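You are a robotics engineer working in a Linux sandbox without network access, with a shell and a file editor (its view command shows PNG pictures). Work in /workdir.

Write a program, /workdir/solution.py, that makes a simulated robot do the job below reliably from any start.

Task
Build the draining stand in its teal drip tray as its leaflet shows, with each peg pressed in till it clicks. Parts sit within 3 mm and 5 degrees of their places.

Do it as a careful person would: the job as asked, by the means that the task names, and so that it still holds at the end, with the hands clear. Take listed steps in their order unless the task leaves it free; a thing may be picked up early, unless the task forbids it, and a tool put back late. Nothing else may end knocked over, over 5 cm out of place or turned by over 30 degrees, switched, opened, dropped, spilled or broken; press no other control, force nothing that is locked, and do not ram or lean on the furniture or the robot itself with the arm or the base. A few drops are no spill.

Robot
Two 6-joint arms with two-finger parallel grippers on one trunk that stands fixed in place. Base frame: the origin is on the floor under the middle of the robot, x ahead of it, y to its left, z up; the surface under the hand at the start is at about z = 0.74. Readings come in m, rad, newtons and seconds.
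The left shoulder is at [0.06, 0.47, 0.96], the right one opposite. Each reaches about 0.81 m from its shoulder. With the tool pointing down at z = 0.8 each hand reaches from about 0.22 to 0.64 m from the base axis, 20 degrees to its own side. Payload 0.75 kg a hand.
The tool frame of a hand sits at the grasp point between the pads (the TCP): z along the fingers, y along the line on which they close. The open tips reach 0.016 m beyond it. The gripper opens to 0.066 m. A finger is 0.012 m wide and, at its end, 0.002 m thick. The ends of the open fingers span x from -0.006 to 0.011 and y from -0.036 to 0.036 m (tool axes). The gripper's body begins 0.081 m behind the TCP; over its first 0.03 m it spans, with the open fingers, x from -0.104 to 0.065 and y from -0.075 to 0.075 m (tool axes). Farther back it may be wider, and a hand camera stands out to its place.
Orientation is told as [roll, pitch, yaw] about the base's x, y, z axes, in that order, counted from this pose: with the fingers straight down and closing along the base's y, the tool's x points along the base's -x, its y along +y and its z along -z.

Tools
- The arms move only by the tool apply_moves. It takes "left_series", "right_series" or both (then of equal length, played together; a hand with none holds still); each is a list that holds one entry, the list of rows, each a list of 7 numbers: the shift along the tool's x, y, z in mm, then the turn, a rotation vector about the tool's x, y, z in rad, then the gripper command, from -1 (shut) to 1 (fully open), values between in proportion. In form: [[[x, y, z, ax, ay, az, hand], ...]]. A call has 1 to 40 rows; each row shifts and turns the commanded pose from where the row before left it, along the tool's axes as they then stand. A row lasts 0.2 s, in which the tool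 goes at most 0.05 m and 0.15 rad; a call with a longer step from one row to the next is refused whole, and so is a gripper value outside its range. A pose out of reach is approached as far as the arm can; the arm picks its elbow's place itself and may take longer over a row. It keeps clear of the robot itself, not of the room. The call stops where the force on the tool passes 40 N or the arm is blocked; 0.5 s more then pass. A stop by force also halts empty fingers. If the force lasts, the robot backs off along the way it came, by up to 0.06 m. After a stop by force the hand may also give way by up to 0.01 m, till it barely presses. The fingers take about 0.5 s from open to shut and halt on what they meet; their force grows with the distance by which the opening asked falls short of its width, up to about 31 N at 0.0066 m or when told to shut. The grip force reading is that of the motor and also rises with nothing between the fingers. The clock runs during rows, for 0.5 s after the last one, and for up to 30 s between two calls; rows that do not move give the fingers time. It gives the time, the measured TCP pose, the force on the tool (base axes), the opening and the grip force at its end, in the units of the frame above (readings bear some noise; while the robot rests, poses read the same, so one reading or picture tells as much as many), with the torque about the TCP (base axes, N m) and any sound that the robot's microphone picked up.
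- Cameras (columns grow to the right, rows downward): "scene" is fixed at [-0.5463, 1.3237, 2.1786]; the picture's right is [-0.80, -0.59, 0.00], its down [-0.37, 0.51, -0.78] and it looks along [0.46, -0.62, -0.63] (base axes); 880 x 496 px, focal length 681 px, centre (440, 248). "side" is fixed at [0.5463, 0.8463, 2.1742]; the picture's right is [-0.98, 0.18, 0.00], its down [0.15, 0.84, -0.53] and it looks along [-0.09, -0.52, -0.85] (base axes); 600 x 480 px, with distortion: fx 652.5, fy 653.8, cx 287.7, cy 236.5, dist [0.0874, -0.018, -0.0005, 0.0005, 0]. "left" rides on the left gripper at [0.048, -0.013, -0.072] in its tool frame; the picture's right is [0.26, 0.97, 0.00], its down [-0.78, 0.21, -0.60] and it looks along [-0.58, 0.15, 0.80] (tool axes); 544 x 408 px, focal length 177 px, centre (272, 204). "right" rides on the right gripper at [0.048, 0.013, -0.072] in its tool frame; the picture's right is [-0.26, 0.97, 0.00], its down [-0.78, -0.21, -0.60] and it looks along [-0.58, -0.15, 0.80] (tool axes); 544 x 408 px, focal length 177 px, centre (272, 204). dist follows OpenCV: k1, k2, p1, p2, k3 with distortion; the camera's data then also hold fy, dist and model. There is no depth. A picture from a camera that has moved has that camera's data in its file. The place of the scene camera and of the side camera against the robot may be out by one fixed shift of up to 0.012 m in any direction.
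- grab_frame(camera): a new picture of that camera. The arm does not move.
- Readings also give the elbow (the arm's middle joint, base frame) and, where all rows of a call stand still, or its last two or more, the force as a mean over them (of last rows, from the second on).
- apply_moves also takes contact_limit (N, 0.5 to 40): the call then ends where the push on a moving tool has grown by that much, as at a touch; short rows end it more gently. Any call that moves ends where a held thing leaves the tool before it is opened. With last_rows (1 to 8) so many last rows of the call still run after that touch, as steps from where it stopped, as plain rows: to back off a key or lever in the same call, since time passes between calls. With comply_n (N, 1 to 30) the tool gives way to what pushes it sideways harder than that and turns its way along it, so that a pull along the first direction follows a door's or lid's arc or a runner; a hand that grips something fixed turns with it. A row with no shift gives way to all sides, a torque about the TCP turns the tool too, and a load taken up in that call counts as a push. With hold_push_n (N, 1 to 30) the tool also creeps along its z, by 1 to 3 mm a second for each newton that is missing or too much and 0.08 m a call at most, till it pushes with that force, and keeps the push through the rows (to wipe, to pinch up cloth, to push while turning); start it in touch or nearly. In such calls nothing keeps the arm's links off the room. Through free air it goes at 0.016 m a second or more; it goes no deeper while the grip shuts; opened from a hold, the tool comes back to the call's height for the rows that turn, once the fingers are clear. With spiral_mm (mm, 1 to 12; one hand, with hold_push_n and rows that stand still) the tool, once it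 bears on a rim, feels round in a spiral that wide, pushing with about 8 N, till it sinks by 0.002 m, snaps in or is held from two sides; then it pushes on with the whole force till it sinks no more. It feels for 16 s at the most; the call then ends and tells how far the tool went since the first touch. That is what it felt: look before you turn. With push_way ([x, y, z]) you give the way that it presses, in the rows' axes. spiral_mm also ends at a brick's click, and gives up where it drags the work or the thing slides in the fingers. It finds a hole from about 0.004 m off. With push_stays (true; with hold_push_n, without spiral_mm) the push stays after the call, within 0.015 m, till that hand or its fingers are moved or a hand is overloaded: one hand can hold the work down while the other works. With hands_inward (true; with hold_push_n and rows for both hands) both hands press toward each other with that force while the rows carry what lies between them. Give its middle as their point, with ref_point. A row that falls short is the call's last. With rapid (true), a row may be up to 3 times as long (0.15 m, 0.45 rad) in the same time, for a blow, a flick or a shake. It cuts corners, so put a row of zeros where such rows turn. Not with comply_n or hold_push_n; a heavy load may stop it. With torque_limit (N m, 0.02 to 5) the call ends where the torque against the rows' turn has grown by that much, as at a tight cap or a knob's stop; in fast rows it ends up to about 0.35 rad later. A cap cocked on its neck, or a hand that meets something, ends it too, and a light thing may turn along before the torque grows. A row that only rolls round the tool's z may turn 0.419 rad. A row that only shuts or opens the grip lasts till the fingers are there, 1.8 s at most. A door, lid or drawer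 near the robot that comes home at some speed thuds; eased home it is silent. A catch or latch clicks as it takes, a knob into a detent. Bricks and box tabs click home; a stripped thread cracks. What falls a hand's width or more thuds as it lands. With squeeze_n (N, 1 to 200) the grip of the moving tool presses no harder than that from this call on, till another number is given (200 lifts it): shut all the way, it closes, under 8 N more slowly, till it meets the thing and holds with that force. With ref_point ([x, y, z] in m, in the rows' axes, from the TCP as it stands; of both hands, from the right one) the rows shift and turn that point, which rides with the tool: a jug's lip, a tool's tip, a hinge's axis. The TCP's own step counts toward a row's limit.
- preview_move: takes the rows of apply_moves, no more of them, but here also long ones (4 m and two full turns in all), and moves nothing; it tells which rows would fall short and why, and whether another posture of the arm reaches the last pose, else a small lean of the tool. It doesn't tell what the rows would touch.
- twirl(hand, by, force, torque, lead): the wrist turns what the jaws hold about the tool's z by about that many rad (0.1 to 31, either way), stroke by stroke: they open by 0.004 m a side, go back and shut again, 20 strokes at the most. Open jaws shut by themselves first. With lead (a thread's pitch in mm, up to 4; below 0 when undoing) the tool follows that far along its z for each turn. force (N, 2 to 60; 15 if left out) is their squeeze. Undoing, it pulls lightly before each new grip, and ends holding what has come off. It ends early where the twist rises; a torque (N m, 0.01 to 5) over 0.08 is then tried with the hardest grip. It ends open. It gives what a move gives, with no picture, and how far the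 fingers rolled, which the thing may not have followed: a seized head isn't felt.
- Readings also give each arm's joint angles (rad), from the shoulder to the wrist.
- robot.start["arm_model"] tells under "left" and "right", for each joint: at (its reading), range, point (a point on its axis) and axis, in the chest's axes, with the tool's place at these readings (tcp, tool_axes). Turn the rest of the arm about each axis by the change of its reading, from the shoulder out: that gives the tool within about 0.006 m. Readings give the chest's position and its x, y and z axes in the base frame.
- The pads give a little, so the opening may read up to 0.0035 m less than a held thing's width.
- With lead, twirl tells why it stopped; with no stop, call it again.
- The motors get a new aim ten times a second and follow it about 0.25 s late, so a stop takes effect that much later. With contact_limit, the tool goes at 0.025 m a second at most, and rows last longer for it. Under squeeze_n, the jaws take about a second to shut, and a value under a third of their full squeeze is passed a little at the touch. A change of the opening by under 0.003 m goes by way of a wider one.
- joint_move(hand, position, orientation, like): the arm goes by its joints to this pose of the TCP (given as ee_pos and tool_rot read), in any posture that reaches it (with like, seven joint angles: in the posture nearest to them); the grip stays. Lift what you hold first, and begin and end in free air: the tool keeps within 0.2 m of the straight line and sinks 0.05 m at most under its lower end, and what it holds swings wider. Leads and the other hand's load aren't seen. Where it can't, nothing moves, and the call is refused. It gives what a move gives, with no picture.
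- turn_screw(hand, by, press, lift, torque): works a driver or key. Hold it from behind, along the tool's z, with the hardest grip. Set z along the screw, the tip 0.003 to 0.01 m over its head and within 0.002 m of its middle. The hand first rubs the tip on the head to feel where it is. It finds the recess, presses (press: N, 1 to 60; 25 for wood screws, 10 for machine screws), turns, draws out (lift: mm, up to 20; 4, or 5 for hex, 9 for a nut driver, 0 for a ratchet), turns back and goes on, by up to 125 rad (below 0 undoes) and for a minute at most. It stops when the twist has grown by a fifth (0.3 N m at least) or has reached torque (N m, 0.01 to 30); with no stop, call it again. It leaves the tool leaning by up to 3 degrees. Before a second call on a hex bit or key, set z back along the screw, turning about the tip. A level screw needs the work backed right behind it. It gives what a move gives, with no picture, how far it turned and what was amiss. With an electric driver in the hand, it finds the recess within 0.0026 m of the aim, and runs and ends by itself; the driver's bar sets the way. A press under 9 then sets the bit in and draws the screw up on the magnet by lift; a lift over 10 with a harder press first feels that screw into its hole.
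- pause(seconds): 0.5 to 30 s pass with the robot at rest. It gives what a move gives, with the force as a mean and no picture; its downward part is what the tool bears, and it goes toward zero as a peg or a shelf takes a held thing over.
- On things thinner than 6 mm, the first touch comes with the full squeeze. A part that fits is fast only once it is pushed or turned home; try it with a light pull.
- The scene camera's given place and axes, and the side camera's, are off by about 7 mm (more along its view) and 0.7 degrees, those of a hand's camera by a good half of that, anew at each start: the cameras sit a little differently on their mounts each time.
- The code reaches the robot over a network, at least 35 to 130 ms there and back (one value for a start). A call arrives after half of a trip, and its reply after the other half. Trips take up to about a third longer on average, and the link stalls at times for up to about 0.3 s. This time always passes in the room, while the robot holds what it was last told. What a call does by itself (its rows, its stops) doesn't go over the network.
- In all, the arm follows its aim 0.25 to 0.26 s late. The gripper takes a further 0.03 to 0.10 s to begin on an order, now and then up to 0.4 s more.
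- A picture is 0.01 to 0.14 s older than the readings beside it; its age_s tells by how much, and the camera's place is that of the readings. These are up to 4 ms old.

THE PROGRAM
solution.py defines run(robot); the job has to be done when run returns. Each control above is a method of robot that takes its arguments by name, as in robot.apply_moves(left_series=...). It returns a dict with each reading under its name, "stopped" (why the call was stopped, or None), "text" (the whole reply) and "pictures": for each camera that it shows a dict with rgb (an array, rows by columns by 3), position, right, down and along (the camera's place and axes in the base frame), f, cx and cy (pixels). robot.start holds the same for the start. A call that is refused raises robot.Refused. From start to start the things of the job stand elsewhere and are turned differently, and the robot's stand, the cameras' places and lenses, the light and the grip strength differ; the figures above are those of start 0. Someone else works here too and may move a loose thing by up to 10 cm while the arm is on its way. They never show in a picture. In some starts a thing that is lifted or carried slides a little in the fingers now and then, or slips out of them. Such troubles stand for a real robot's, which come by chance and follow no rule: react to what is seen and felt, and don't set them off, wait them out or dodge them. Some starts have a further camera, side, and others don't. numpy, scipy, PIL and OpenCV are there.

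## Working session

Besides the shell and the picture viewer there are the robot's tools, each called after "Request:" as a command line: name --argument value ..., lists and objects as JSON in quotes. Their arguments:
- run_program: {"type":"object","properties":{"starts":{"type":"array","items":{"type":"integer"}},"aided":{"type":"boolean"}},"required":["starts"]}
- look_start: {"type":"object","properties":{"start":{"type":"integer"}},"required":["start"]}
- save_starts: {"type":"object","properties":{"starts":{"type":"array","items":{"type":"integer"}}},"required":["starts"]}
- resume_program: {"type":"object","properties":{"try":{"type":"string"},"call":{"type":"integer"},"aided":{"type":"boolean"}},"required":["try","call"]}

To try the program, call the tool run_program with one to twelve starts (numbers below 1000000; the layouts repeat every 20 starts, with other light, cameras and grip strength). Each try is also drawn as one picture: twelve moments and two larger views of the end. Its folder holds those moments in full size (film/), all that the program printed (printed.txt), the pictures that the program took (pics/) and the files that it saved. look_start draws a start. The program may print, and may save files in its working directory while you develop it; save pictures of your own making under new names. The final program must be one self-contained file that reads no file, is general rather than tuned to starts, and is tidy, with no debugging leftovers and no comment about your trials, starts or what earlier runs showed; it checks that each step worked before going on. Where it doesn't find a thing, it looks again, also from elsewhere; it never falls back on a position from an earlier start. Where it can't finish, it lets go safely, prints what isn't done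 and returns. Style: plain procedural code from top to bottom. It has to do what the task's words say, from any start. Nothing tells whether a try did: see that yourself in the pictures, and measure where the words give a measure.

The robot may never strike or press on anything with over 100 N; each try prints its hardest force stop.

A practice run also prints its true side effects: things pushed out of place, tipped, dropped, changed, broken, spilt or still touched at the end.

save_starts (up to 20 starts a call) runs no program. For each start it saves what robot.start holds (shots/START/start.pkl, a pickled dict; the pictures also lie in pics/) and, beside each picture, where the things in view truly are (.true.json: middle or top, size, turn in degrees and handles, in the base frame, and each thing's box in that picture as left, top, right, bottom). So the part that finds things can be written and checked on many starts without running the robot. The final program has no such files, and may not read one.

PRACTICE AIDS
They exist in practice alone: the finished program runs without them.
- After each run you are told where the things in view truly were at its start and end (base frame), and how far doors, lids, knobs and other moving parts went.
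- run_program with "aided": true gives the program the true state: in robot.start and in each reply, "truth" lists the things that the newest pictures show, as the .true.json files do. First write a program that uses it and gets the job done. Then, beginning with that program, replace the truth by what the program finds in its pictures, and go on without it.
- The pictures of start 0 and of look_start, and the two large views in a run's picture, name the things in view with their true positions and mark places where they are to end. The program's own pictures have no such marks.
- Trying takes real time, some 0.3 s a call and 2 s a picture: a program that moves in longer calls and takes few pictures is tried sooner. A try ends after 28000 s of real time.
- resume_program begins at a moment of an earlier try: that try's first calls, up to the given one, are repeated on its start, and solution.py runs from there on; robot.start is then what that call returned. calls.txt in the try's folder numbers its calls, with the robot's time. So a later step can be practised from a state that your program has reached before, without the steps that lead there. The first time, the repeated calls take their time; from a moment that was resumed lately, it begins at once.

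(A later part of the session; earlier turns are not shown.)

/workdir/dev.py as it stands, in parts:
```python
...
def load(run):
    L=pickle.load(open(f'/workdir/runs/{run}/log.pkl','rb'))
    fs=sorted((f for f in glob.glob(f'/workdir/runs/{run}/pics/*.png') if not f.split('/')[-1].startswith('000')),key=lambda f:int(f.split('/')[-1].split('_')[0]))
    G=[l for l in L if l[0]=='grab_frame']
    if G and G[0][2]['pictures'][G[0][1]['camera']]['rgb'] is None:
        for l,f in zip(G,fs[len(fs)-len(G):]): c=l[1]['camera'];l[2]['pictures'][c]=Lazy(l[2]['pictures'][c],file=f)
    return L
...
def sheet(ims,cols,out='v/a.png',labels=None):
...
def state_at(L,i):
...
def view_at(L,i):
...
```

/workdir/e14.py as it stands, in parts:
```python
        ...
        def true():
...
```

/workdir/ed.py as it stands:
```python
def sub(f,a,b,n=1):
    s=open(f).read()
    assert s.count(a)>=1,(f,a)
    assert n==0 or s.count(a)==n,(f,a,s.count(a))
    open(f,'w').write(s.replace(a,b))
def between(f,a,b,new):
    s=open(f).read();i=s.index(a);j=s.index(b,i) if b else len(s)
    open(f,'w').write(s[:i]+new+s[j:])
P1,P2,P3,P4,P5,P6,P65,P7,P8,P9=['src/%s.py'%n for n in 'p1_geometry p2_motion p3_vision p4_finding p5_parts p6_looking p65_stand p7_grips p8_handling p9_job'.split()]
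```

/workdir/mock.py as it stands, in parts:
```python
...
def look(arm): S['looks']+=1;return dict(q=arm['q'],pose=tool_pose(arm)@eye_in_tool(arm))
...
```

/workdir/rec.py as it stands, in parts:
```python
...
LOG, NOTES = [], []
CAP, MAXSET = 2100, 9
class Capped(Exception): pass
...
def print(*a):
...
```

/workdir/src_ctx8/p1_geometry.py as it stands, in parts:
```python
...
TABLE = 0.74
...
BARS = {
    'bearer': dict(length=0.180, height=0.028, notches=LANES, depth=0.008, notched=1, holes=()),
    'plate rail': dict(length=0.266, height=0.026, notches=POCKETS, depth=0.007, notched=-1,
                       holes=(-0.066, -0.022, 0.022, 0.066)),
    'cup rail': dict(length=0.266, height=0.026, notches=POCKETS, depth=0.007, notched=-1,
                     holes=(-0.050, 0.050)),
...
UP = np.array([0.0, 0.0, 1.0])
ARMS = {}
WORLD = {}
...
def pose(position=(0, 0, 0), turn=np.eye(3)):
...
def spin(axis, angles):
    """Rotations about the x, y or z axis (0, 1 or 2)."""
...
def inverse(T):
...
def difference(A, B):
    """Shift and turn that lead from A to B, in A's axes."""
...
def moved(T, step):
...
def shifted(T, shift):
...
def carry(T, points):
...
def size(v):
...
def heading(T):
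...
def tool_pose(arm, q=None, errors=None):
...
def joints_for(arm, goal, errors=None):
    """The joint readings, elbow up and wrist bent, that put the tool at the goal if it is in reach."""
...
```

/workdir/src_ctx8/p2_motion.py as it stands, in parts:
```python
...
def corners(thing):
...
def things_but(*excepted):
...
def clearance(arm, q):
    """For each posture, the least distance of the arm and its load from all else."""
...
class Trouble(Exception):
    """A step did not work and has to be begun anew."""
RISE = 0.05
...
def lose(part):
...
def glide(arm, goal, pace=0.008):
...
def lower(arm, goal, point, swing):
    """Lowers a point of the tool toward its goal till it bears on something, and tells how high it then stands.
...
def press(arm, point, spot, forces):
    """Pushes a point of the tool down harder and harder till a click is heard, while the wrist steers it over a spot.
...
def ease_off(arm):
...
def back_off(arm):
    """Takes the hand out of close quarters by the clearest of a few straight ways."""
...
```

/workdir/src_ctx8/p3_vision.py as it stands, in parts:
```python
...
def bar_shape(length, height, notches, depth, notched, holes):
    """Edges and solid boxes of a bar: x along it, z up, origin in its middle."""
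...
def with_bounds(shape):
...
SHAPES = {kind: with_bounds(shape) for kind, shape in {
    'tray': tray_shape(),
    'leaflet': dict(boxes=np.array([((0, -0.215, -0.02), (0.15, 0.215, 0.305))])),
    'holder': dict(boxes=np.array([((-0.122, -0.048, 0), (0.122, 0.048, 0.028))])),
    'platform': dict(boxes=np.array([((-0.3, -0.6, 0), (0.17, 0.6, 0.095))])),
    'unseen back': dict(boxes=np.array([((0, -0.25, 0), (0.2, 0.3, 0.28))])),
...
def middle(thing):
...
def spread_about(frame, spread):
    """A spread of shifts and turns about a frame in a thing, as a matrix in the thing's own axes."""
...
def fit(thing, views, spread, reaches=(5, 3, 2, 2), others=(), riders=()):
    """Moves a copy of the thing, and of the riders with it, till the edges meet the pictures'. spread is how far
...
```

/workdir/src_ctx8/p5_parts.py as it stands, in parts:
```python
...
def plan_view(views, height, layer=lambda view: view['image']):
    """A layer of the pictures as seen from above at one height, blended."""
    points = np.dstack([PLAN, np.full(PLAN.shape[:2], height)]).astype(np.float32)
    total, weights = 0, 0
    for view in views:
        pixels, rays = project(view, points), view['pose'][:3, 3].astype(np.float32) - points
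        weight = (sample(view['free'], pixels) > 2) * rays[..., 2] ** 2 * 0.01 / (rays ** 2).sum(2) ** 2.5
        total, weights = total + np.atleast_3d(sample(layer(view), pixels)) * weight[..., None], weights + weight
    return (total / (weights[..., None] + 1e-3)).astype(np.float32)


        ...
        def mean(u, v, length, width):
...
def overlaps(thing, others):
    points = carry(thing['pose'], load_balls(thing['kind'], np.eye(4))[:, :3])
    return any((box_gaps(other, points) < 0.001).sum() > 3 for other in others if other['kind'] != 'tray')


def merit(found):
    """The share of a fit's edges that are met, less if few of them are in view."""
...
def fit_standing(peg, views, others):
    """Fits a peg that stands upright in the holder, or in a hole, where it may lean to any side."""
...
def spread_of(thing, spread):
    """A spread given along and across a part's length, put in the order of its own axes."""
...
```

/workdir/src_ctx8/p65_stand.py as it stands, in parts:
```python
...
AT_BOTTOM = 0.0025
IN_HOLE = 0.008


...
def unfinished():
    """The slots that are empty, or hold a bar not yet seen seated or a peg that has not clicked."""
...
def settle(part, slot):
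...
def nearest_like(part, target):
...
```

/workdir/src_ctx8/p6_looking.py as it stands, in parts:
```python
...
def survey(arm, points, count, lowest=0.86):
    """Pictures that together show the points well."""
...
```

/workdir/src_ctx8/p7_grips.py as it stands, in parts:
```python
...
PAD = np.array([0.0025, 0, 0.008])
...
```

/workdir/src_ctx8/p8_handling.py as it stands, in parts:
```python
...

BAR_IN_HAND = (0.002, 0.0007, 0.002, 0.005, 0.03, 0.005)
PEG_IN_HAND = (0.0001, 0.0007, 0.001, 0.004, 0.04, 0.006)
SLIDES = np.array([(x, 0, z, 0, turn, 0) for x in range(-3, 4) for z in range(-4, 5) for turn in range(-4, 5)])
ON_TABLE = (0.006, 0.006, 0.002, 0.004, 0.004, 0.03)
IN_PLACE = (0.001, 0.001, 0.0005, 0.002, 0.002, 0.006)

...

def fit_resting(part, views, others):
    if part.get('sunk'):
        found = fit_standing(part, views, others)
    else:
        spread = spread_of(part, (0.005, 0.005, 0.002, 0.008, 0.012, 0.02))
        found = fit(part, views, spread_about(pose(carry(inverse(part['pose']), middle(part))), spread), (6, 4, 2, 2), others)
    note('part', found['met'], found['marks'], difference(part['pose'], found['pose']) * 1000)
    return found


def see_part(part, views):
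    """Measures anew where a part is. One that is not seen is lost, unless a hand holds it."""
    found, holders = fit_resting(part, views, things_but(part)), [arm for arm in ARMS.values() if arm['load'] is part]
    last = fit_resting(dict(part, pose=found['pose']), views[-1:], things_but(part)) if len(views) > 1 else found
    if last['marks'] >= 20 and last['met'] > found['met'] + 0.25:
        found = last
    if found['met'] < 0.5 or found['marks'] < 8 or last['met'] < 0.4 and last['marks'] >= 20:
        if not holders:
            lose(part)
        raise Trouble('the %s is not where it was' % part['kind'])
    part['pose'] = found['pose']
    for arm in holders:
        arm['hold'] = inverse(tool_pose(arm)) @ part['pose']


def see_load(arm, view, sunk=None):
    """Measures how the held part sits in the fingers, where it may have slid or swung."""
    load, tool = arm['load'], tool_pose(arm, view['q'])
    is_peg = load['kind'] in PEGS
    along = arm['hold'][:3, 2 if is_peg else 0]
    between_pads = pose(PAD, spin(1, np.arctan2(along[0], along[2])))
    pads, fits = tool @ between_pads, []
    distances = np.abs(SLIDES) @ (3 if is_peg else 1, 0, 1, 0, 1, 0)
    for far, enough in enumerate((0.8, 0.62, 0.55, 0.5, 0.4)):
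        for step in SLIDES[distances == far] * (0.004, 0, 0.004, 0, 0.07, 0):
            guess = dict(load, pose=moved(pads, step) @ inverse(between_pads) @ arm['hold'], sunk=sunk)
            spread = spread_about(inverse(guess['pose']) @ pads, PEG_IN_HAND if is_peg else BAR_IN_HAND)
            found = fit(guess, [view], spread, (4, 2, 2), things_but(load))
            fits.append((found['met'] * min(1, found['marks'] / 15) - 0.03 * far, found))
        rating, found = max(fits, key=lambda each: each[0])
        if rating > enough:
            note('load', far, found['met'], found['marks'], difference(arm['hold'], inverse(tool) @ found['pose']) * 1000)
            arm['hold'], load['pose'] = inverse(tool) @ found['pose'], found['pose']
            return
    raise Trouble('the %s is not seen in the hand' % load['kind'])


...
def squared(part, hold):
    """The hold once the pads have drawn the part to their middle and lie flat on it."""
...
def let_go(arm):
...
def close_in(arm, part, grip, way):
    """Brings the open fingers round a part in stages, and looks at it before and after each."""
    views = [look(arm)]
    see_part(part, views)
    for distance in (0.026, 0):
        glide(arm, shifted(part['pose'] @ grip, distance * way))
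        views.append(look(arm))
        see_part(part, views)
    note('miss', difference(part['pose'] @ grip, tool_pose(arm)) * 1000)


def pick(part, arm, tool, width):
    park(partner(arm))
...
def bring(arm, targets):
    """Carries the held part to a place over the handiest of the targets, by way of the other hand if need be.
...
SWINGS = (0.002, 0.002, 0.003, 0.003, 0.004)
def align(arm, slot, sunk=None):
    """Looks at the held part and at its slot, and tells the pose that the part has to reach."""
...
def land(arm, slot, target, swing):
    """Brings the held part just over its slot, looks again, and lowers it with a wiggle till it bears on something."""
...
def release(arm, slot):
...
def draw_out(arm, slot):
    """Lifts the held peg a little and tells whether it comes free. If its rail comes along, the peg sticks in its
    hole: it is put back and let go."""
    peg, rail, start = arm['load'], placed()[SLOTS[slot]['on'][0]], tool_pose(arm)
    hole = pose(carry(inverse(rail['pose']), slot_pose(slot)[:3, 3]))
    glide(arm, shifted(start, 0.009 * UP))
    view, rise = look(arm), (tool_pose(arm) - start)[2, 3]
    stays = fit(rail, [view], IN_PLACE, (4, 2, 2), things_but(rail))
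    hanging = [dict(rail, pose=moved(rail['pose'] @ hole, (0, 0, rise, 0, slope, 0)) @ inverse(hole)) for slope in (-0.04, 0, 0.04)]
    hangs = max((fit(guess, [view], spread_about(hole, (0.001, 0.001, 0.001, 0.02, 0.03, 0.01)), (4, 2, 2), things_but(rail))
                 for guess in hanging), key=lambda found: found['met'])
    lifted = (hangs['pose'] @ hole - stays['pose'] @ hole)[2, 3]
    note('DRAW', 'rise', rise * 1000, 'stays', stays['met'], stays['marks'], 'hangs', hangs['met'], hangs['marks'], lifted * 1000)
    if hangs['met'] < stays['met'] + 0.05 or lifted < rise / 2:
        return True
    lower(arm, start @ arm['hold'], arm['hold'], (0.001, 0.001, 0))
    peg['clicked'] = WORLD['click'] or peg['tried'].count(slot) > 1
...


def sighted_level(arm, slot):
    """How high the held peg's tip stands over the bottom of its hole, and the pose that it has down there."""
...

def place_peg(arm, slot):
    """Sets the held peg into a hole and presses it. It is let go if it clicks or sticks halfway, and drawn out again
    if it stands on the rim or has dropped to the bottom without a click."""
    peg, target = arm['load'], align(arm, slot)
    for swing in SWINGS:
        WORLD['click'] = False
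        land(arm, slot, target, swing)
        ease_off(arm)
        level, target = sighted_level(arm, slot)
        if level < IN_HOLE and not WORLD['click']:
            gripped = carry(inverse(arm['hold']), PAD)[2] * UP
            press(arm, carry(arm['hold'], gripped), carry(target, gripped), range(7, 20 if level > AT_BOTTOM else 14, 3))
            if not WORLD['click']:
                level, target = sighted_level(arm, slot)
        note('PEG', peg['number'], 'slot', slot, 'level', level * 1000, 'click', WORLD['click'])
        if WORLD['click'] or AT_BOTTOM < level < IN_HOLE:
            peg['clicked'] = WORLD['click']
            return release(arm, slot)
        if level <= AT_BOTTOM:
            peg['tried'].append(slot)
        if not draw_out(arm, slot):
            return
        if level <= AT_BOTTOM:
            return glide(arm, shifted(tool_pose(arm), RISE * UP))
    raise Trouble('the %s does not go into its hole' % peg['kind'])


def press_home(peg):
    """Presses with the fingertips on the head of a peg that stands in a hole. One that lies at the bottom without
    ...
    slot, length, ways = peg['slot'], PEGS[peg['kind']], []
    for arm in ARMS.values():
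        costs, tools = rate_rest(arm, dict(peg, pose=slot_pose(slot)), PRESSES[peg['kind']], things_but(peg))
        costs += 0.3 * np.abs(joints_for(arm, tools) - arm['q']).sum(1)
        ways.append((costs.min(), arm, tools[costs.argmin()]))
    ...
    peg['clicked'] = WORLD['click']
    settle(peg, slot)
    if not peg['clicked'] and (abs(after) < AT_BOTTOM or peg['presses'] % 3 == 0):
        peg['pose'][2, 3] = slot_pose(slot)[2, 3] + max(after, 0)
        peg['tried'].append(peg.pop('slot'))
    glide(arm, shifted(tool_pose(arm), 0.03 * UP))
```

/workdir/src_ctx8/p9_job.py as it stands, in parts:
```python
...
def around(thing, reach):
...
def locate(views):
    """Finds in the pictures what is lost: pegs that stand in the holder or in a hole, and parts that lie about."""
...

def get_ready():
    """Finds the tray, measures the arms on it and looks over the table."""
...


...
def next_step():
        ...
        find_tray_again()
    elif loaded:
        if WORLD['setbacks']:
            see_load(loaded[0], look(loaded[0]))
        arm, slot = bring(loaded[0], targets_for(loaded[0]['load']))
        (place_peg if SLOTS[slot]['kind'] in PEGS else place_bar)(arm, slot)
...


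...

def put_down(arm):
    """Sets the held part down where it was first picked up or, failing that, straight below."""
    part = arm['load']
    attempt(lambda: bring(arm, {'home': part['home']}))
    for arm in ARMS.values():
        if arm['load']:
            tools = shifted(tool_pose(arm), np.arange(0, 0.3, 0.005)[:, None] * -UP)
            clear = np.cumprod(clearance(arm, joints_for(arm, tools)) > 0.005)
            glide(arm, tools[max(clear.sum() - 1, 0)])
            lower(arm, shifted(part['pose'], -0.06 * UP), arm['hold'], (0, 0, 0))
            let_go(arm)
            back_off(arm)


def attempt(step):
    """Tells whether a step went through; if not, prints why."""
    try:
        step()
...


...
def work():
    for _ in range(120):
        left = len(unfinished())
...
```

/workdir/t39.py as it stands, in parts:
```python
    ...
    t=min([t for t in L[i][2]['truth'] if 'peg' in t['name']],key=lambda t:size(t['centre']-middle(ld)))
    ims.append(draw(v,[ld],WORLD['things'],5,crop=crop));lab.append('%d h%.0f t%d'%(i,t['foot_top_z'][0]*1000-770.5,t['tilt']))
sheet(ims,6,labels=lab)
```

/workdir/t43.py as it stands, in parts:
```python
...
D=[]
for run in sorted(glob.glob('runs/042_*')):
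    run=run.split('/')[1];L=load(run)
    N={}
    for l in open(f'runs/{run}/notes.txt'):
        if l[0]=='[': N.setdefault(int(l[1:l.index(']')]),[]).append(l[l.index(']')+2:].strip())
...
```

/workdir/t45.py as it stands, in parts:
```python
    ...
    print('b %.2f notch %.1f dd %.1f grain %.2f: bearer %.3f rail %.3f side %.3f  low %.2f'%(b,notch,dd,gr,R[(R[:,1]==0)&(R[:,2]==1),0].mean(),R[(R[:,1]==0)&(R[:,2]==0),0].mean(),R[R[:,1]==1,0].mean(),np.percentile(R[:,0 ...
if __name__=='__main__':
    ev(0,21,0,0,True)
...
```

```bash
cd /workdir && cat > t48.py <<'E'
# replay see_load chains for bars; compare z extents with truth
from dev import *
import dev
def note(*a): pass
dev.note=note
def episodes():
    E=[]
    for run in sorted(glob.glob('runs/042_*')):
        run=run.split('/')[1];L=load(run)
        N={}
        for l in open(f'runs/{run}/notes.txt'):
            if l[0]=='[': N.setdefault(int(l[1:l.index(']')]),[]).append(l[l.index(']')+2:].strip())
        cur={}
        for i in range(80,min(345,len(L)-2)):
            if any(x.startswith('closed') for x in N.get(i,[])):
                state_at(L,i+1);h=[k for k in L[i][1] if 'series' in k][0][:-7];a=ARMS[h]
                if a['load'] and a['load']['kind'] in BARS: cur[h]=dict(run=run,L=L,hold=a['hold'],w=a['width'],kind=a['load']['kind'],pics=[]);E.append(cur[h])
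                else: cur.pop(h,None)
            if L[i][0]=='grab_frame' and any(x.startswith('load') for x in N.get(i,[])) and L[i][1]['camera'] in cur:
                cur[L[i][1]['camera']]['pics'].append((i,any(x.startswith('HEIGHT') for x in N.get(i,[]))))
    return E
def run_all(variants):
    R={k:[] for k in variants}
    for e in episodes():
        L=e['L'];holds={k:e['hold'] for k in variants}
        for i,touched in e['pics']:
            v=view_at(L,i);arm=v['arm']
            if not arm['load'] or arm['load']['kind']!=e['kind']: break
            T=[t for t in L[i][2].get('truth',[]) if e['kind'] in t['name']]
            if not T: continue
            t=min(T,key=lambda t:size(t['centre']-middle(arm['load'])))
            if size(t['centre']-middle(arm['load']))>0.02: continue
            for k,f in variants.items():
                arm['hold']=holds[k];arm['load']['pose']=tool_pose(arm,v['q'])@arm['hold']
                try: f(arm,v,touched)
                except Trouble: print('fail',k,e['run'],i)
                holds[k]=arm['hold'];z=corners(arm['load'])[:,2]
                R[k].append(((np.ptp(z)-np.ptp(t['foot_top_z']))*1000,(z.mean()-np.mean(t['foot_top_z']))*1000,e['w']>0.021,touched,int(e['run'][-2:]),i))
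    for k,r in R.items():
        r=np.array(r);s=r[:,2]==1;t=r[:,3]==1
        f=lambda m:'ext rms %.1f max %.1f  z rms %.1f max %.1f'%(np.sqrt((r[m,0]**2).mean()),np.abs(r[m,0]).max(),np.sqrt((r[m,1]**2).mean()),np.abs(r[m,1]).max())
        print('%-12s'%k,'free',f(~s&~t),'| touched',f(t),'| side',f(s))
    return R
def make(loose,depth,reaches=(4,2,2),tight=None,bonus=0.06):
    sh=with_bounds(bar_shape(**dict(BARS['bearer'],depth=depth)))
    def see(arm,view,touched):
        SHAPES['bearer']=sh
        load, tool = arm['load'], tool_pose(arm, view['q'])
        along = arm['hold'][:3, 0]
        between_pads = pose(PAD, spin(1, np.arctan2(along[0], along[2])))
        pads, fits = tool @ between_pads, []
        distances = np.abs(SLIDES) @ (1, 0, 1, 0, 1, 0)
        for far, enough in enumerate((0.8, 0.62, 0.55, 0.5, 0.4)):
            for step in SLIDES[distances == far] * (0.004, 0, 0.004, 0, 0.07, 0):
                guess = dict(load, pose=moved(pads, step) @ inverse(between_pads) @ arm['hold'])
                for sp,b in [(loose,0)]+([(tight,bonus)] if tight and far==0 and not touched else []):
                    found = fit(guess, [view], spread_about(inverse(guess['pose']) @ pads, sp), reaches, things_but(load))
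                    fits.append((found['met'] * min(1, found['marks'] / 15) - 0.03 * far+b, found))
            rating, found = max(fits, key=lambda each: each[0])
            if rating > enough:
                arm['hold'], load['pose'] = inverse(tool) @ found['pose'], found['pose']
                return
        raise Trouble('x')
    return see
if __name__=='__main__':
    A=(0.002, 0.0007, 0.002, 0.005, 0.03, 0.005);B=(0.002, 0.0007, 0.002, 0.015, 0.03, 0.008)
    R=run_all({'none':lambda a,v,t:None,'old':make(A,0.008),'depth':make(A,0.0087),'yaw':make(B,0.0087,(6,3,2)),
      'spike':make(B,0.0087,(6,3,2),(0.0005,0.0007,0.001,0.015,0.003,0.008),0.08)})
    pickle.dump(R,open('v/R48.pkl','wb'))
E
time python3 t48.py
```

```text
none         free ext rms 3.8 max 31.3  z rms 1.3 max 9.8 | touched ext rms 5.2 max 27.1  z rms 1.4 max 5.4 | side ext rms 2.3 max 4.2  z rms 0.9 max 2.0
old          free ext rms 1.9 max 12.3  z rms 1.0 max 4.7 | touched ext rms 1.9 max 6.0  z rms 1.0 max 2.4 | side ext rms 10.0 max 27.4  z rms 3.6 max 7.1
depth        free ext rms 1.9 max 12.3  z rms 1.0 max 4.7 | touched ext rms 2.2 max 7.9  z rms 0.9 max 2.4 | side ext rms 2.0 max 5.1  z rms 1.2 max 2.1
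yaw          free ext rms 1.9 max 11.1  z rms 1.0 max 4.4 | touched ext rms 2.2 max 6.6  z rms 1.0 max 2.8 | side ext rms 0.9 max 1.5  z rms 0.8 max 2.0
spike        free ext rms 1.5 max 8.6  z rms 0.9 max 2.6 | touched ext rms 2.4 max 8.9  z rms 0.9 max 2.4 | side ext rms 1.1 max 2.3  z rms 0.9 max 2.1
real	1m57.379s
user	1m50.924s
sys	0m1.071s
```

```bash
cd /workdir && cat > t49.py <<'E'
from t48 import *
B=(0.002, 0.0007, 0.002, 0.015, 0.03, 0.008);C=(0.002, 0.0007, 0.002, 0.015, 0.02, 0.008)
R=run_all({'8.3':make(B,0.0083,(6,3,2)),'8.5':make(B,0.0085,(6,3,2)),'8.5c':make(C,0.0085,(6,3,2)),'8.5r':make(B,0.0085,(6,4,2,2))})
for k in ('8.5',):
    r=np.array(R[k]);print(r[np.abs(r[:,0])>3.5])
R=pickle.load(open('v/R48.pkl','rb'));r=np.array(R['none']);print(r[(np.abs(r[:,0])>5)&(r[:,3]==0)])
E
time python3 t49.py
```

```text
8.3          free ext rms 1.9 max 11.1  z rms 1.0 max 4.4 | touched ext rms 2.1 max 6.4  z rms 1.0 max 2.8 | side ext rms 2.7 max 5.9  z rms 1.4 max 2.7
8.5          free ext rms 1.9 max 11.1  z rms 1.0 max 4.4 | touched ext rms 2.1 max 6.5  z rms 1.0 max 2.8 | side ext rms 2.1 max 5.1  z rms 1.2 max 2.3
8.5c         free ext rms 1.6 max 5.9  z rms 1.0 max 4.5 | touched ext rms 2.1 max 5.9  z rms 1.0 max 2.4 | side ext rms 2.3 max 5.0  z rms 1.2 max 2.3
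8.5r         free ext rms 1.6 max 6.5  z rms 0.9 max 3.2 | touched ext rms 2.4 max 8.9  z rms 0.9 max 2.3 | side ext rms 2.4 max 5.3  z rms 1.3 max 2.4
[[  5.6    1.11   0.     0.    46.   197.  ]
 [-11.07   0.25   0.     0.    46.   202.  ]
 [  4.52  -2.5    0.     0.    46.   215.  ]
 [  5.4   -1.72   0.     0.    46.   217.  ]
 [  5.58  -2.43   0.     1.    46.   227.  ]
 [  3.55   0.29   0.     1.    50.   112.  ]
 [  9.14  -1.45   0.     0.    50.   228.  ]
 [  4.18   2.88   0.     0.    50.   270.  ]
 [  6.47   1.59   0.     1.    52.   109.  ]
 [  4.57  -0.44   0.     0.    52.   200.  ]
 [  5.15  -2.26   1.     0.    57.   198.  ]
 [  5.09  -2.31   1.     0.    57.   199.  ]
 [  3.56   2.18   0.     1.    58.   181.  ]
 [  8.6    2.01   0.     0.    59.   203.  ]
 [  3.82   1.47   0.     1.    59.   334.  ]]
[[-26.47   5.32   0.     0.    42.   234.  ]
 [ 21.4    5.34   0.     0.    42.   236.  ]
 [ -8.02   1.56   0.     0.    42.   278.  ]
 [  7.7    1.78   0.     0.    42.   280.  ]
 [  9.62   1.91   0.     0.    44.   212.  ]
 [ 10.92   2.57   0.     0.    44.   241.  ]
 [  5.14  -1.76   0.     0.    46.   213.  ]
 [  6.59  -1.29   0.     0.    50.   243.  ]
 [  6.26  -0.31   0.     0.    52.   168.  ]
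 [ -9.66   0.94   0.     0.    58.   126.  ]
 [ 31.31   9.81   0.     0.    59.   203.  ]
 [ 11.36   3.81   0.     0.    59.   310.  ]]
real	1m33.924s
user	1m33.829s
sys	0m0.555s
```

```bash
cd /workdir && cat > t50.py <<'E'
from dev import *
ims=[]
for run,i in (('042_start57',204),('042_start50',133),('042_start50',143)):
    L=load(run);v=view_at(L,i)
    giver=[a for a in ARMS.values() if a['load']][0];part=giver['load'];oth=things_but(part)
    pads=tool_pose(giver)@pose(PAD)
    for sw in (0,-0.07,0.07,-0.14,0.14):
        g=dict(part,pose=moved(pads,(0,0,0,0,sw,0))@inverse(pads)@part['pose'])
        out=[]
        for sp,re in (((0.005, 0.005, 0.002, 0.008, 0.012, 0.02),(6,4,2,2)),((0.004, 0.004, 0.004, 0.015, 0.02, 0.04),(6,4,2,2)),((0.005, 0.005, 0.005, 0.02, 0.05, 0.08),(16,10,6,3,2))):
            f=fit(g,[v],sp,re,oth);out.append('%.2f %3d %s'%(f['met'],f['marks'],np.round(difference(part['pose'],f['pose'])*1000)))
        print(run[-2:],i,sw,' | '.join(out))
E
python3 t50.py; grep -h -B1 -A7 "handover$" runs/042_*/notes.txt | grep -E "part" | awk '{print $3}' | sort -n | awk '{a[NR]=$1} END {print NR, a[1],a[2],a[3],a[4],a[5],a[6],a[7],a[8],a[9],a[10],a[11],a[12],a[13],a[14],a[int(NR/4)],a[int(NR/2)]}'
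```

```text
57 204 0 0.67  68 [-3. -2. -3. -0.  4. 49.] | 0.68  68 [-4. -2. -3. -3.  6. 53.] | 0.97  76 [ -4.  -4.  -3.  -2.   6. -43.]
57 204 -0.07 0.53 100 [-3. -1. -2.  2.  3. 73.] | 0.46 110 [-3. -1. -2.  2.  2. 96.] | 0.42 111 [ -9.   3. -10.   8. -67. 106.]
57 204 0.07 0.95  77 [ -3.  -4.  -2.   0.   4. -45.] | 0.95  76 [ -3.  -4.  -3.  -1.   5. -44.] | 0.96  76 [ -4.  -4.  -3.  -2.   5. -43.]
57 204 -0.14 0.40 121 [ -2.   5.  -1.   0.  -7. 143.] | 0.35 121 [ -1.   5.  -1.  -1.  -1. 142.] | 0.45 129 [ -3.   8.  -3. -10.  10. 181.]
57 204 0.14 0.69  66 [  -3.   -2.   -2.    1.    4. -118.] | 0.72  66 [  -3.   -2.   -3.    5.    5. -115.] | 0.93  76 [ -4.  -4.  -3.  -1.   5. -43.]
50 133 0 0.28  62 [ 2. -1. -0. -1. -5. 56.] | 0.30  62 [  2.  -1.   0.   0. -14.  59.] | 0.40  68 [  3.  -2.   2.   0. -59.  80.]
50 133 -0.07 0.41  62 [  1.  -0.  -1.  -2.  -5. -81.] | 0.40  62 [  1.   0.  -1.  -2. -11. -76.] | 0.85  87 [   1.    8.   -3.   -9.   10. -103.]
50 133 0.07 0.36  57 [ 2. -2. -3.  2. -6. 83.] | 0.34  65 [ 2. -2.  2.  4. -8. 86.] | 0.29  72 [  1.  -7.  -9.   6. -95. -10.]
50 133 -0.14 0.85  84 [   1.    8.   -2.   -6.   -2. -106.] | 0.86  84 [   1.    8.   -3.   -9.    5. -104.] | 0.85  87 [   1.    8.   -3.   -9.   12. -103.]
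50 133 0.14 0.25  62 [  1.  -4.  -1.   2.  -3. 159.] | 0.34  67 [ -0.  -4.  -6.   2. -14. 160.] | 0.32  67 [  4.  -5. -13.   2.  -2. 203.]
50 143 0 0.81  64 [  1.   2.  -3.   0.   8. -54.] | 0.79  64 [  1.   2.  -3.   0.  10. -54.] | 0.78  64 [  1.   2.  -3.   1.  13. -54.]
50 143 -0.07 0.81  64 [  1.   2.  -3.  -2.   5. -56.] | 0.81  65 [  1.   2.  -3.  -2.   7. -56.] | 0.78  64 [  1.   2.  -3.   0.  13. -54.]
50 143 0.07 0.46  60 [ 1. -0. -2.  1. 13. 49.] | 0.38  73 [ 0. -1.  2. -1. 46. 34.] | 0.27  52 [  1.  -2.  -0.   4.  15. 171.]
50 143 -0.14 0.45  71 [  2.   3.   0.  -2.  -3. -89.] | 0.76  63 [  3.   1.   2.  -3.  -8. -59.] | 0.86  74 [  0.   3.  -5.  -4.  32. -52.]
50 143 0.14 0.39  50 [  0.  -2.   1.   4.  -5. 165.] | 0.39  50 [  0.  -2.   1.   3. -11. 169.] | 0.31  64 [  1.  -1.  -1.   2.  24. 162.]
116 0.28 0.5 0.58 0.61 0.63 0.67 0.67 0.69 0.76 0.77 0.77 0.78 0.78 0.78 0.83 0.87
```

```bash
cd /workdir && python3 - <<'E'
from ed import *
sub(P1,"depth=0.008, notched=1","depth=0.0087, notched=1")
sub(P8,"BAR_IN_HAND = (0.002, 0.0007, 0.002, 0.005, 0.03, 0.005)","BAR_IN_HAND = (0.002, 0.0007, 0.002, 0.015, 0.022, 0.008)")
sub(P8,"found = fit(guess, [view], spread, (4, 2, 2), things_but(load))","found = fit(guess, [view], spread, (4, 2, 2) if is_peg else (6, 3, 2), things_but(load))")
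E
grep -h " miss " runs/042_*/notes.txt | sed -e 's/.*miss \[//' -e 's/\]//' | python3 -c "
import sys,numpy as np
a=np.array([[float(x) for x in l.split()] for l in sys.stdin]);print(len(a));print(np.percentile(a,[0,1,5,50,95,99,100],axis=0).round(1))"
cat > t51.py <<'E'
from dev import *
import dev
# t51.py RUN a b : replay a search
run,a,b=sys.argv[1],int(sys.argv[2]),int(sys.argv[3])
L=load(run);V=[view_at(L,i) for i in range(a,b+1) if L[i][0]=='grab_frame'];state_at(L,b)
for v in V: v['arm']=ARMS[v['arm']['hand']]
print(len(V),[ (p['kind'],middle(p) if 'pose' in p else None) for p in WORLD['lost']])
kind=WORLD['lost'][0]['kind']
T=[t for i in range(a,b+1) for t in L[i][2].get('truth',[]) if kind in t['name']]
print({(tuple(t['centre']),t['yaw'],t['tilt']) for t in T})
_fl=dev.fit_lying
def fl(kinds,axis,views,others):
    F=_fl(kinds,axis,views,others);f=max(F,key=merit)
    print('try',axis[:3,3],'%.0f'%np.degrees(heading(axis)),'->',middle(f),'met %.2f marks %d merit %.2f'%(f['met'],f['marks'],merit(f)),overlaps(f,others));return F
dev.fit_lying=fl
t=time.time();locate(V);print(time.time()-t)
ims=[np.clip(plan_view(V,TABLE+h)*200,0,255).astype(np.uint8)[::-1,:,::-1] for h in (0.02,0.045)]
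sheet([cv2.resize(np.ascontiguousarray(np.rot90(i)),None,fx=1.5,fy=1.5) for i in ims],2)
E
python3 t51.py 042_start57 131 150
```

```text
187
[[ -1.9  -2.3 -19.  -11.6 -11.9 -32. ]
 [ -1.6  -2.2  -3.6  -8.8  -8.3  -6.8]
 [ -1.4  -1.8  -1.7  -5.7  -5.5  -5.1]
 [  0.1   0.    0.    0.5   0.4   0.1]
 [  1.6   1.6   1.5   5.5   5.9   4.9]
 [  3.    2.    2.2   9.4   8.7   7.1]
 [  3.3   2.5   3.5  12.1   9.2   8.5]]
9 [('bearer', array([ 0.51, -0.01,  0.81]))]
{((0.484, -0.213, 0.759), -7.0, 0), ((0.493, 0.099, 0.75), -171.0, 90)}
try [0.31 0.53 0.74] 144 -> [0.31 0.53 0.74] met 0.04 marks 27 merit 0.02 False
try [0.58 0.61 0.74] 72 -> [0.59 0.63 0.74] met 0.96 marks 23 merit 0.54 False
try [0.57 0.65 0.75] 94 -> [0.56 0.65 0.75] met 0.32 marks 37 merit 0.21 False
try [0.38 0.44 0.78] 142 -> [0.38 0.45 0.79] met 0.15 marks 51 merit 0.11 False
try [0.25 0.55 0.77] 138 -> [0.25 0.55 0.77] met 0.19 marks 64 merit 0.15 False
try [0.21 0.61 0.74] 136 -> [0.21 0.61 0.74] met 0.53 marks 16 merit 0.25 False
try [0.21 0.52 0.77] 82 -> [0.21 0.52 0.77] met 0.47 marks 91 merit 0.39 False
try [0.23 0.5  0.78] 80 -> [0.22 0.51 0.78] met 0.31 marks 121 merit 0.27 False
25.129985332489014
```

View /workdir/v/a.png

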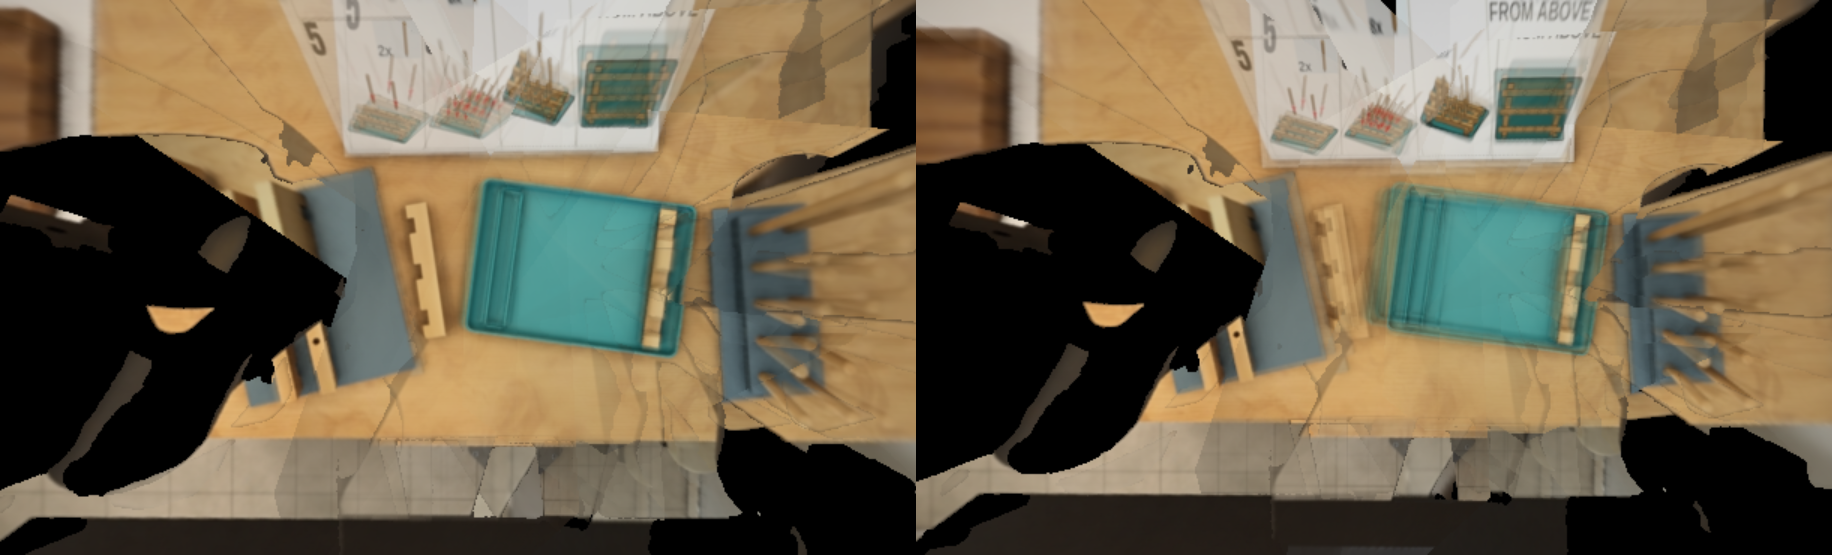

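```bash
cd /workdir && python3 - <<'E'
from ed import *
sub(P5,'''"""A layer of the pictures as seen from above at one height, blended."""''','''"""A layer of the pictures as seen from above at one height, blended. What is hardly seen fades to the mean."""''')
sub(P5,"    return (total / (weights[..., None] + 1e-3)).astype(np.float32)","    return ((total + 0.02 * total.sum((0, 1)) / weights.sum()) / (weights[..., None] + 0.02)).astype(np.float32)")
E
python3 t51.py 042_start57 131 150; python3 t51.py 042_start59 239 254;  python3 t51.py 042_start58 424 445; cat t11.py
```

```text
9 [('bearer', array([ 0.51, -0.01,  0.81]))]
{((0.484, -0.213, 0.759), -7.0, 0), ((0.493, 0.099, 0.75), -171.0, 90)}
try [0.5  0.09 0.75] 8 -> [0.5  0.09 0.75] met 0.90 marks 699 merit 0.88 False
try [ 0.55 -0.28  0.74] 176 -> [ 0.55 -0.28  0.74] met 0.35 marks 197 merit 0.32 False
try [ 0.4  -0.27  0.78] 18 -> [ 0.4  -0.27  0.77] met 0.28 marks 311 merit 0.26 False
try [ 0.35 -0.24  0.76] 30 -> [ 0.35 -0.24  0.75] met 0.23 marks 138 merit 0.20 False
try [ 0.54 -0.26  0.78] 164 -> [ 0.54 -0.26  0.78] met 0.33 marks 377 merit 0.32 False
try [ 0.44 -0.27  0.76] 10 -> [ 0.44 -0.29  0.74] met 0.38 marks 340 merit 0.36 False
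try [0.29 0.36 0.78] 148 -> [0.29 0.36 0.78] met 0.34 marks 74 merit 0.27 False
try [ 0.44 -0.39  0.77] 78 -> [ 0.44 -0.41  0.78] met 0.29 marks 144 merit 0.26 True
FOUND bearer [498.53  93.71 751.09] met 0.8993879733733358 up [  0.01 -10.     0.04]
26.492838621139526
7 [('cup rail', array([0.53, 0.43, 0.75]))]
{((0.608, 0.399, 0.753), -171.0, 0)}
try [0.61 0.39 0.75] 8 -> [0.61 0.39 0.75] met 0.81 marks 635 merit 0.78 False
try [0.85 0.65 0.75] 96 -> [0.85 0.66 0.74] met 0.43 marks 179 merit 0.37 False
try [0.52 0.14 0.78] 174 -> [0.52 0.14 0.79] met 0.34 marks 310 merit 0.31 False
try [0.41 0.38 0.75] 0 -> [0.41 0.37 0.73] met 0.34 marks 548 merit 0.32 False
try [0.4  0.12 0.75] 174 -> [0.39 0.11 0.74] met 0.27 marks 419 merit 0.25 False
try [0.85 0.48 0.74] 90 -> [0.84 0.47 0.75] met 0.33 marks 193 merit 0.29 False
try [0.26 0.18 0.76] 48 -> [0.25 0.18 0.76] met 0.14 marks 144 merit 0.12 False
try [0.41 0.14 0.76] 170 -> [0.41 0.14 0.77] met 0.20 marks 457 merit 0.19 False
FOUND cup rail [610.75 391.24 753.66] met 0.8108220881434078 up [ 0.   -0.11 10.  ]
27.639452695846558
9 [('long peg', array([0.39, 0.  , 0.84]))]
{((0.473, 0.051, 0.84), 3.0, 1), ((0.33, -0.053, 0.775), -41.0, 116)}
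try [ 0.38 -0.1   0.78] 118 -> [ 0.36 -0.07  0.78] met 0.49 marks 172 merit 0.45 True
try [ 0.55 -0.    0.79] 120 -> [0.55 0.   0.79] met 0.34 marks 279 merit 0.32 False
try [0.48 0.06 0.75] 36 -> [0.49 0.07 0.74] met 0.00 marks 0 merit 0.00 False
try [ 0.31 -0.03  0.78] 154 -> [ 0.31 -0.03  0.78] met 0.30 marks 247 merit 0.28 False
try [ 0.4  -0.31  0.78] 82 -> [ 0.41 -0.34  0.77] met 0.51 marks 110 merit 0.45 False
try [ 0.34 -0.33  0.78] 66 -> [ 0.35 -0.32  0.78] met 0.28 marks 114 merit 0.25 False
try [0.19 0.2  0.79] 90 -> [0.19 0.2  0.78] met 0.49 marks 125 merit 0.44 False
try [ 0.6  -0.11  0.79] 170 -> [ 0.59 -0.1   0.79] met 0.23 marks 354 merit 0.22 False
33.884952783584595
from dev import *
import dev
dev.note=lambda *a:0
for run in sys.argv[1:] or SURVEYS:
    V=replay(load(run));T=truth(int(run.split('start')[1]));t0=time.time()
    tray=V[-1]['state']['things'][0]
    lf=find_leaflet(V);t1=time.time()
    WORLD.update(tray=tray,things=[tray,lf],lost=[dict(kind=s['kind'],tried=[]) for s in SLOTS])
    locate(V)
    print(run,'leaflet',lf['pose'][:2,3],np.round([np.degrees(heading(lf['pose'])),lf['met']],2),np.round([t1-t0,time.time()-t1],1),'lost',[p['kind'] for p in WORLD['lost']])
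    out=[]
    for p in WORLD['things'][2:]:
        t=min(T,key=lambda t:size(middle(p)-t['centre']));e=(middle(p)-t['centre'])*1000
        ok=p['kind'] in t['name'] and size(e)<10
        met=fit(p,best_views(p,V,6),np.full(6,1e-6),(2,),things_but(p))['met']
        out.append('%s%.2f%s%s'%(p['kind'][0],met,'' if p['kind'] in PEGS else '(%.0f/%d)'%(np.degrees(np.arccos(p['pose'][2,2])),t['tilt']),'' if ok else '!!'))
    print('   ',*out)
```

View /workdir/v/a.png

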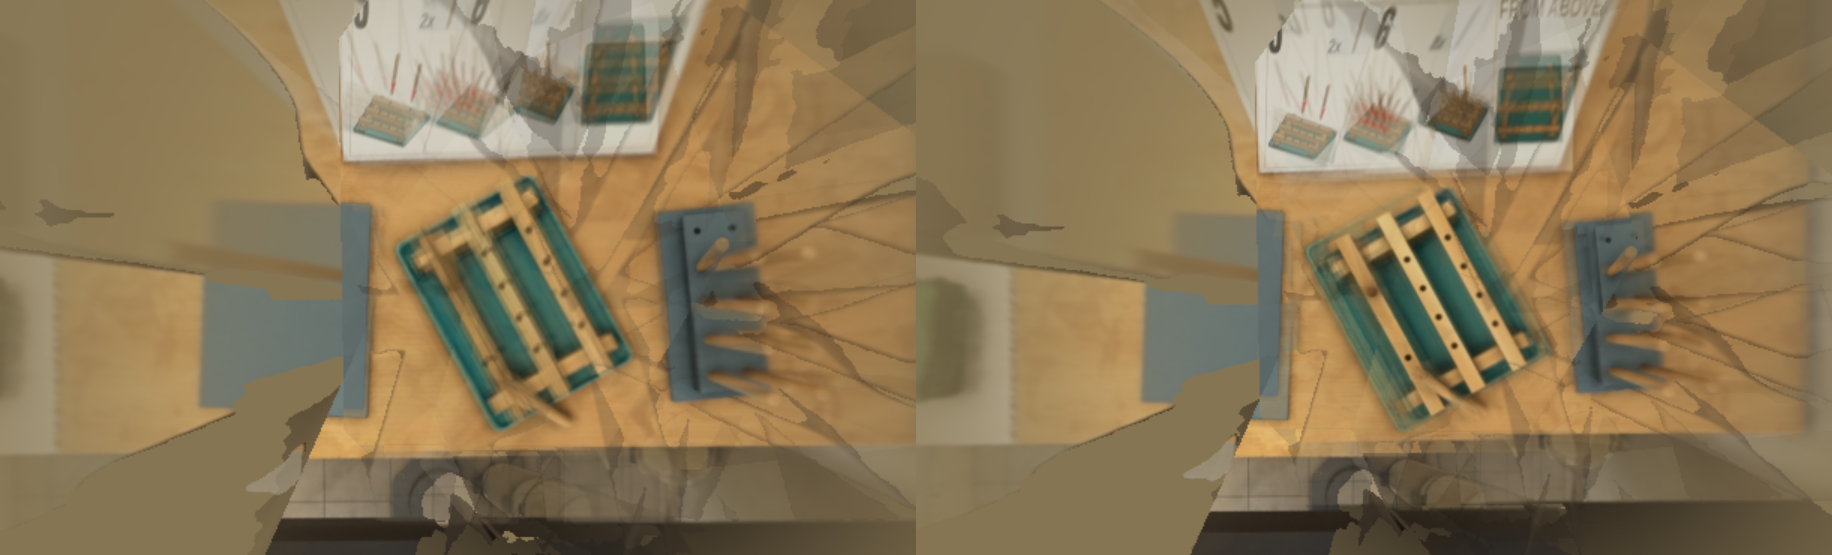

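```bash
cd /workdir && python3 - <<'E'
import json,glob
print({t['name'] for f in glob.glob('shots/*/pics/*.true.json') for t in json.load(open(f))['things']})
from ed import *
# --- handover: try swings
between(P8,"def see_part(part, views):","def see_load(",'''def see_part(part, views):
    """Measures anew where a part is. One that is not seen is lost, unless a hand holds it; there it may have swung."""
    holders, others = [arm for arm in ARMS.values() if arm['load'] is part], things_but(part)
    poses = [part['pose']] + [tool_pose(arm) @ pose(PAD, spin(1, turn)) @ pose(-PAD) @ arm['hold']
                              for arm in holders for turn in (-0.14, -0.07, 0.07, 0.14)]
    found = max((fit_resting(dict(part, pose=T), views, others) for T in poses), key=merit)
    last = fit_resting(dict(part, pose=found['pose']), views[-1:], others) if len(views) > 1 else found
    if last['marks'] >= 20 and last['met'] > found['met'] + 0.25:
        found = last
    note('part', found['met'], found['marks'], last['met'], difference(part['pose'], found['pose']) * 1000)
    if found['met'] < 0.5 or found['marks'] < 8 or last['met'] < 0.4 and last['marks'] >= 20:
        if not holders:
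            lose(part)
        raise Trouble('the %s is not where it was' % part['kind'])
    part['pose'] = found['pose']
    for arm in holders:
        arm['hold'] = inverse(tool_pose(arm)) @ part['pose']


''')
between(P8,"def fit_resting(","def see_part(",'''def fit_resting(part, views, others):
    if part.get('sunk'):
        return fit_standing(part, views, others)
    centre = pose(carry(inverse(part['pose']), middle(part)))
    return fit(part, views, spread_about(centre, spread_of(part, AT_REST)), (6, 4, 2, 2), others)


''')
sub(P8,"IN_PLACE = (","AT_REST = (0.005, 0.005, 0.002, 0.008, 0.012, 0.02)\nIN_PLACE = (")
sub(P8,"""    note('miss', difference(part['pose'] @ grip, tool_pose(arm)) * 1000)
""","""    note('miss', difference(part['pose'] @ grip, tool_pose(arm)) * 1000)
    if size((part['pose'] @ grip - tool_pose(arm))[:3, 3]) > 0.008:
        raise Trouble('the fingers did not get round the ' + part['kind'])
""")
sub(P8,"hangs['met'] < stays['met'] + 0.05","hangs['met'] < stays['met'] + 0.15")
between(P8,"def place_peg(","def press_home(",'''def place_peg(arm, slot):
    """Sets the held peg into a hole and presses it, anew if it lands on the rim. It is let go if it clicks or sticks
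    halfway, and drawn out again if it has dropped to the bottom without a click."""
    peg, target = arm['load'], align(arm, slot)
    for swing in SWINGS:
        WORLD['click'] = False
        land(arm, slot, target, swing)
        ease_off(arm)
        level, target = sighted_level(arm, slot)
        if level < ON_RIM and not WORLD['click']:
            gripped = carry(inverse(arm['hold']), PAD)[2] * UP
            press(arm, carry(arm['hold'], gripped), carry(target, gripped), range(7, 20 if level > AT_BOTTOM else 14, 3))
            if not WORLD['click']:
                level, target = sighted_level(arm, slot)
        note('PEG', peg['number'], 'slot', slot, 'level', level * 1000, 'click', WORLD['click'])
        if WORLD['click'] or AT_BOTTOM < level < IN_HOLE:
            peg['clicked'] = WORLD['click']
            return release(arm, slot)
        if level <= AT_BOTTOM:
            peg['tried'].append(slot)
            if draw_out(arm, slot):
                glide(arm, shifted(tool_pose(arm), RISE * UP))
            return
        glide(arm, shifted(tool_pose(arm), 0.008 * UP))
    raise Trouble('the %s does not go into its hole' % peg['kind'])


''')
sub(P65,"IN_HOLE = 0.008\n","IN_HOLE = 0.0075\nON_RIM = 0.011\n")
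sub(P8,"""    settle(peg, slot)
    if not peg['clicked'] and (abs(after) < AT_BOTTOM or peg['presses'] % 3 == 0):""","""    settle(peg, slot)
    if not peg['clicked'] and after < -AT_BOTTOM:
        lose(peg)
    elif not peg['clicked'] and (after < AT_BOTTOM or peg['presses'] % 3 == 0):""")
sub(P5,"for other in others if other['kind'] != 'tray')","for other in others if other['kind'] not in ('tray', 'holder'))")
E
grep -n "setbacks" src/*.py
```

```text
{'short peg', 'cup rail', 'long peg', 'plate rail', 'cross bearer', 'drip tray'}
src/p7_grips.py:81:    costs += np.exp((0.6 - q[..., 2]) / 0.25) + WORLD['chance'].uniform(0, 0.5 * WORLD['setbacks'], costs.shape)
src/p9_job.py:73:    near = 'pose' in part and WORLD['setbacks'] % 3 != 2
src/p9_job.py:118:        if WORLD['setbacks']:
src/p9_job.py:133:            parts = [sorted(parts, key=lambda peg: peg['number'])[WORLD['setbacks'] // 3 % len(parts)]]
src/p9_job.py:187:    WORLD.update(robot=robot, chance=np.random.default_rng(1), things=[], lost=[], click=False, setbacks=0)
src/p9_job.py:195:        if left == 0 or WORLD['setbacks'] > 10:
src/p9_job.py:198:            WORLD['setbacks'] += 1
src/p9_job.py:201:            WORLD['setbacks'] = 0
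```

```bash
cd /workdir && python3 - <<'E'
from ed import *
sub(P9,"near = 'pose' in part and WORLD['setbacks'] % 3 != 2","near = 'pose' in part and WORLD['in a row'] % 3 != 2")
sub(P9,"""    elif loaded:
        if WORLD['setbacks']:
            see_load(loaded[0], look(loaded[0]))
""","""    elif loaded and WORLD['in a row'] > 3:
        put_down(loaded[0])
    elif loaded:
        if WORLD['in a row']:
            find_load(loaded[0])
""")
sub(P9,"def get_ready():",'''def find_load(arm):
    """Looks at the held part anew and, if that has failed, with the tray behind it."""
    arm['hold'] = squared(arm['load'], arm['hold'])
    views = survey(arm, around(WORLD['tray'], 0.05), 1, 0.93) if WORLD['in a row'] > 1 else []
    see_load(arm, views[0] if views else look(arm))


def get_ready():''')
between(P9,"def put_down(","def attempt(",'''def put_down(arm):
    """Sets the held part down where it was first picked up or, failing that, straight below."""
    part = arm['load']
    over_home = attempt(lambda: bring(arm, {'home': part['home']}))
    for arm in ARMS.values():
        if arm['load']:
            tools = shifted(tool_pose(arm), np.arange(0, 0.3, 0.005)[:, None] * -UP)
            clear = np.cumprod(clearance(arm, joints_for(arm, tools)) > 0.005)
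            glide(arm, tools[max(clear.sum() - 1, 0)])
            goal = nearest_like(part, part['home']) if over_home else shifted(part['pose'], -0.06 * UP)
            lower(arm, goal, arm['hold'], (0.002, 0.002, 0))
            let_go(arm)
            back_off(arm)
            lose(part)


''')
sub(P9,"click=False, setbacks=0)","click=False, setbacks=0, streak=0)")
s=open(P9).read().replace("WORLD['in a row']","WORLD['streak']");open(P9,'w').write(s)
between(P9,"    for _ in range(120):","    for arm in ARMS.values():\n        if arm['load']:\n            attempt",'''    for _ in range(150):
        left = len(unfinished())
        if left == 0 or WORLD['setbacks'] > 14:
            break
        if attempt(next_step):
            WORLD.update(streak=0, setbacks=0 if len(unfinished()) < left else WORLD['setbacks'])
        else:
            WORLD.update(streak=WORLD['streak'] + 1, setbacks=WORLD['setbacks'] + 1)
            attempt(recover) or attempt(recover)
''')
E
sed -i 's/CAP, MAXSET = 2100, 9/CAP, MAXSET = 2400, 12/' rec.py
(timeout 550 python3 t11.py 008_start1 010_start29 010_start33 010_start35 > o1.txt 2>&1 &) ; timeout 500 python3 mock.py 10 17 2>&1 | tail -8; sleep 100; cat o1.txt
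```

```text
The stand is built, and every peg has clicked.
10 sim 1127 calls 393 looks 154 cpu 24 | b L 1.4 0(0.8) | b L 2.8 >1(2.2) 1(0.5) | p L 1.8 2(0.6) | p L 3.1 >3(2.1) 3(0.1) | c L 2.8 >4(2.4) 4(0.3) | l8 R 0.5 6(0.1) P | l9 R 0.7 5(0.3) | s0 R 0.2 10(0.1) 7(0.3) P | s1 R 0.3 8(0.2) | s2 R 0.2 9(0.1) P | s3 R 0.2 10(0.1) | s4 R 0.2 14(0.0) 11(0.1) P | s5 R 0.2 12(0.1) | s6 R 0.2 13(0.1) P | s7 R 0.1 14(0.0) P
The stand is built, and every peg has clicked.
17 sim 1163 calls 403 looks 156 cpu 22 | b R 0.9 1(0.5) | b L 2.1 0(1.0) | p L 2.5 >2(1.9) 2(0.1) | p L 2.6 >3(1.9) 3(0.1) | c L 2.7 >4(2.1) 4(0.4) | l8 R 0.5 6(0.1) 5(0.4) P | l9 R 0.3 6(0.2) | s0 R 0.2 10(0.1) 7(0.4) P | s1 R 0.3 8(0.2) | s2 R 0.2 9(0.1) P | s3 R 0.2 10(0.1) | s4 R 0.2 14(0.0) 11(0.1) P | s5 R 0.2 12(0.1) | s6 R 0.2 13(0.1) P | s7 R 0.1 14(0.0) P
```

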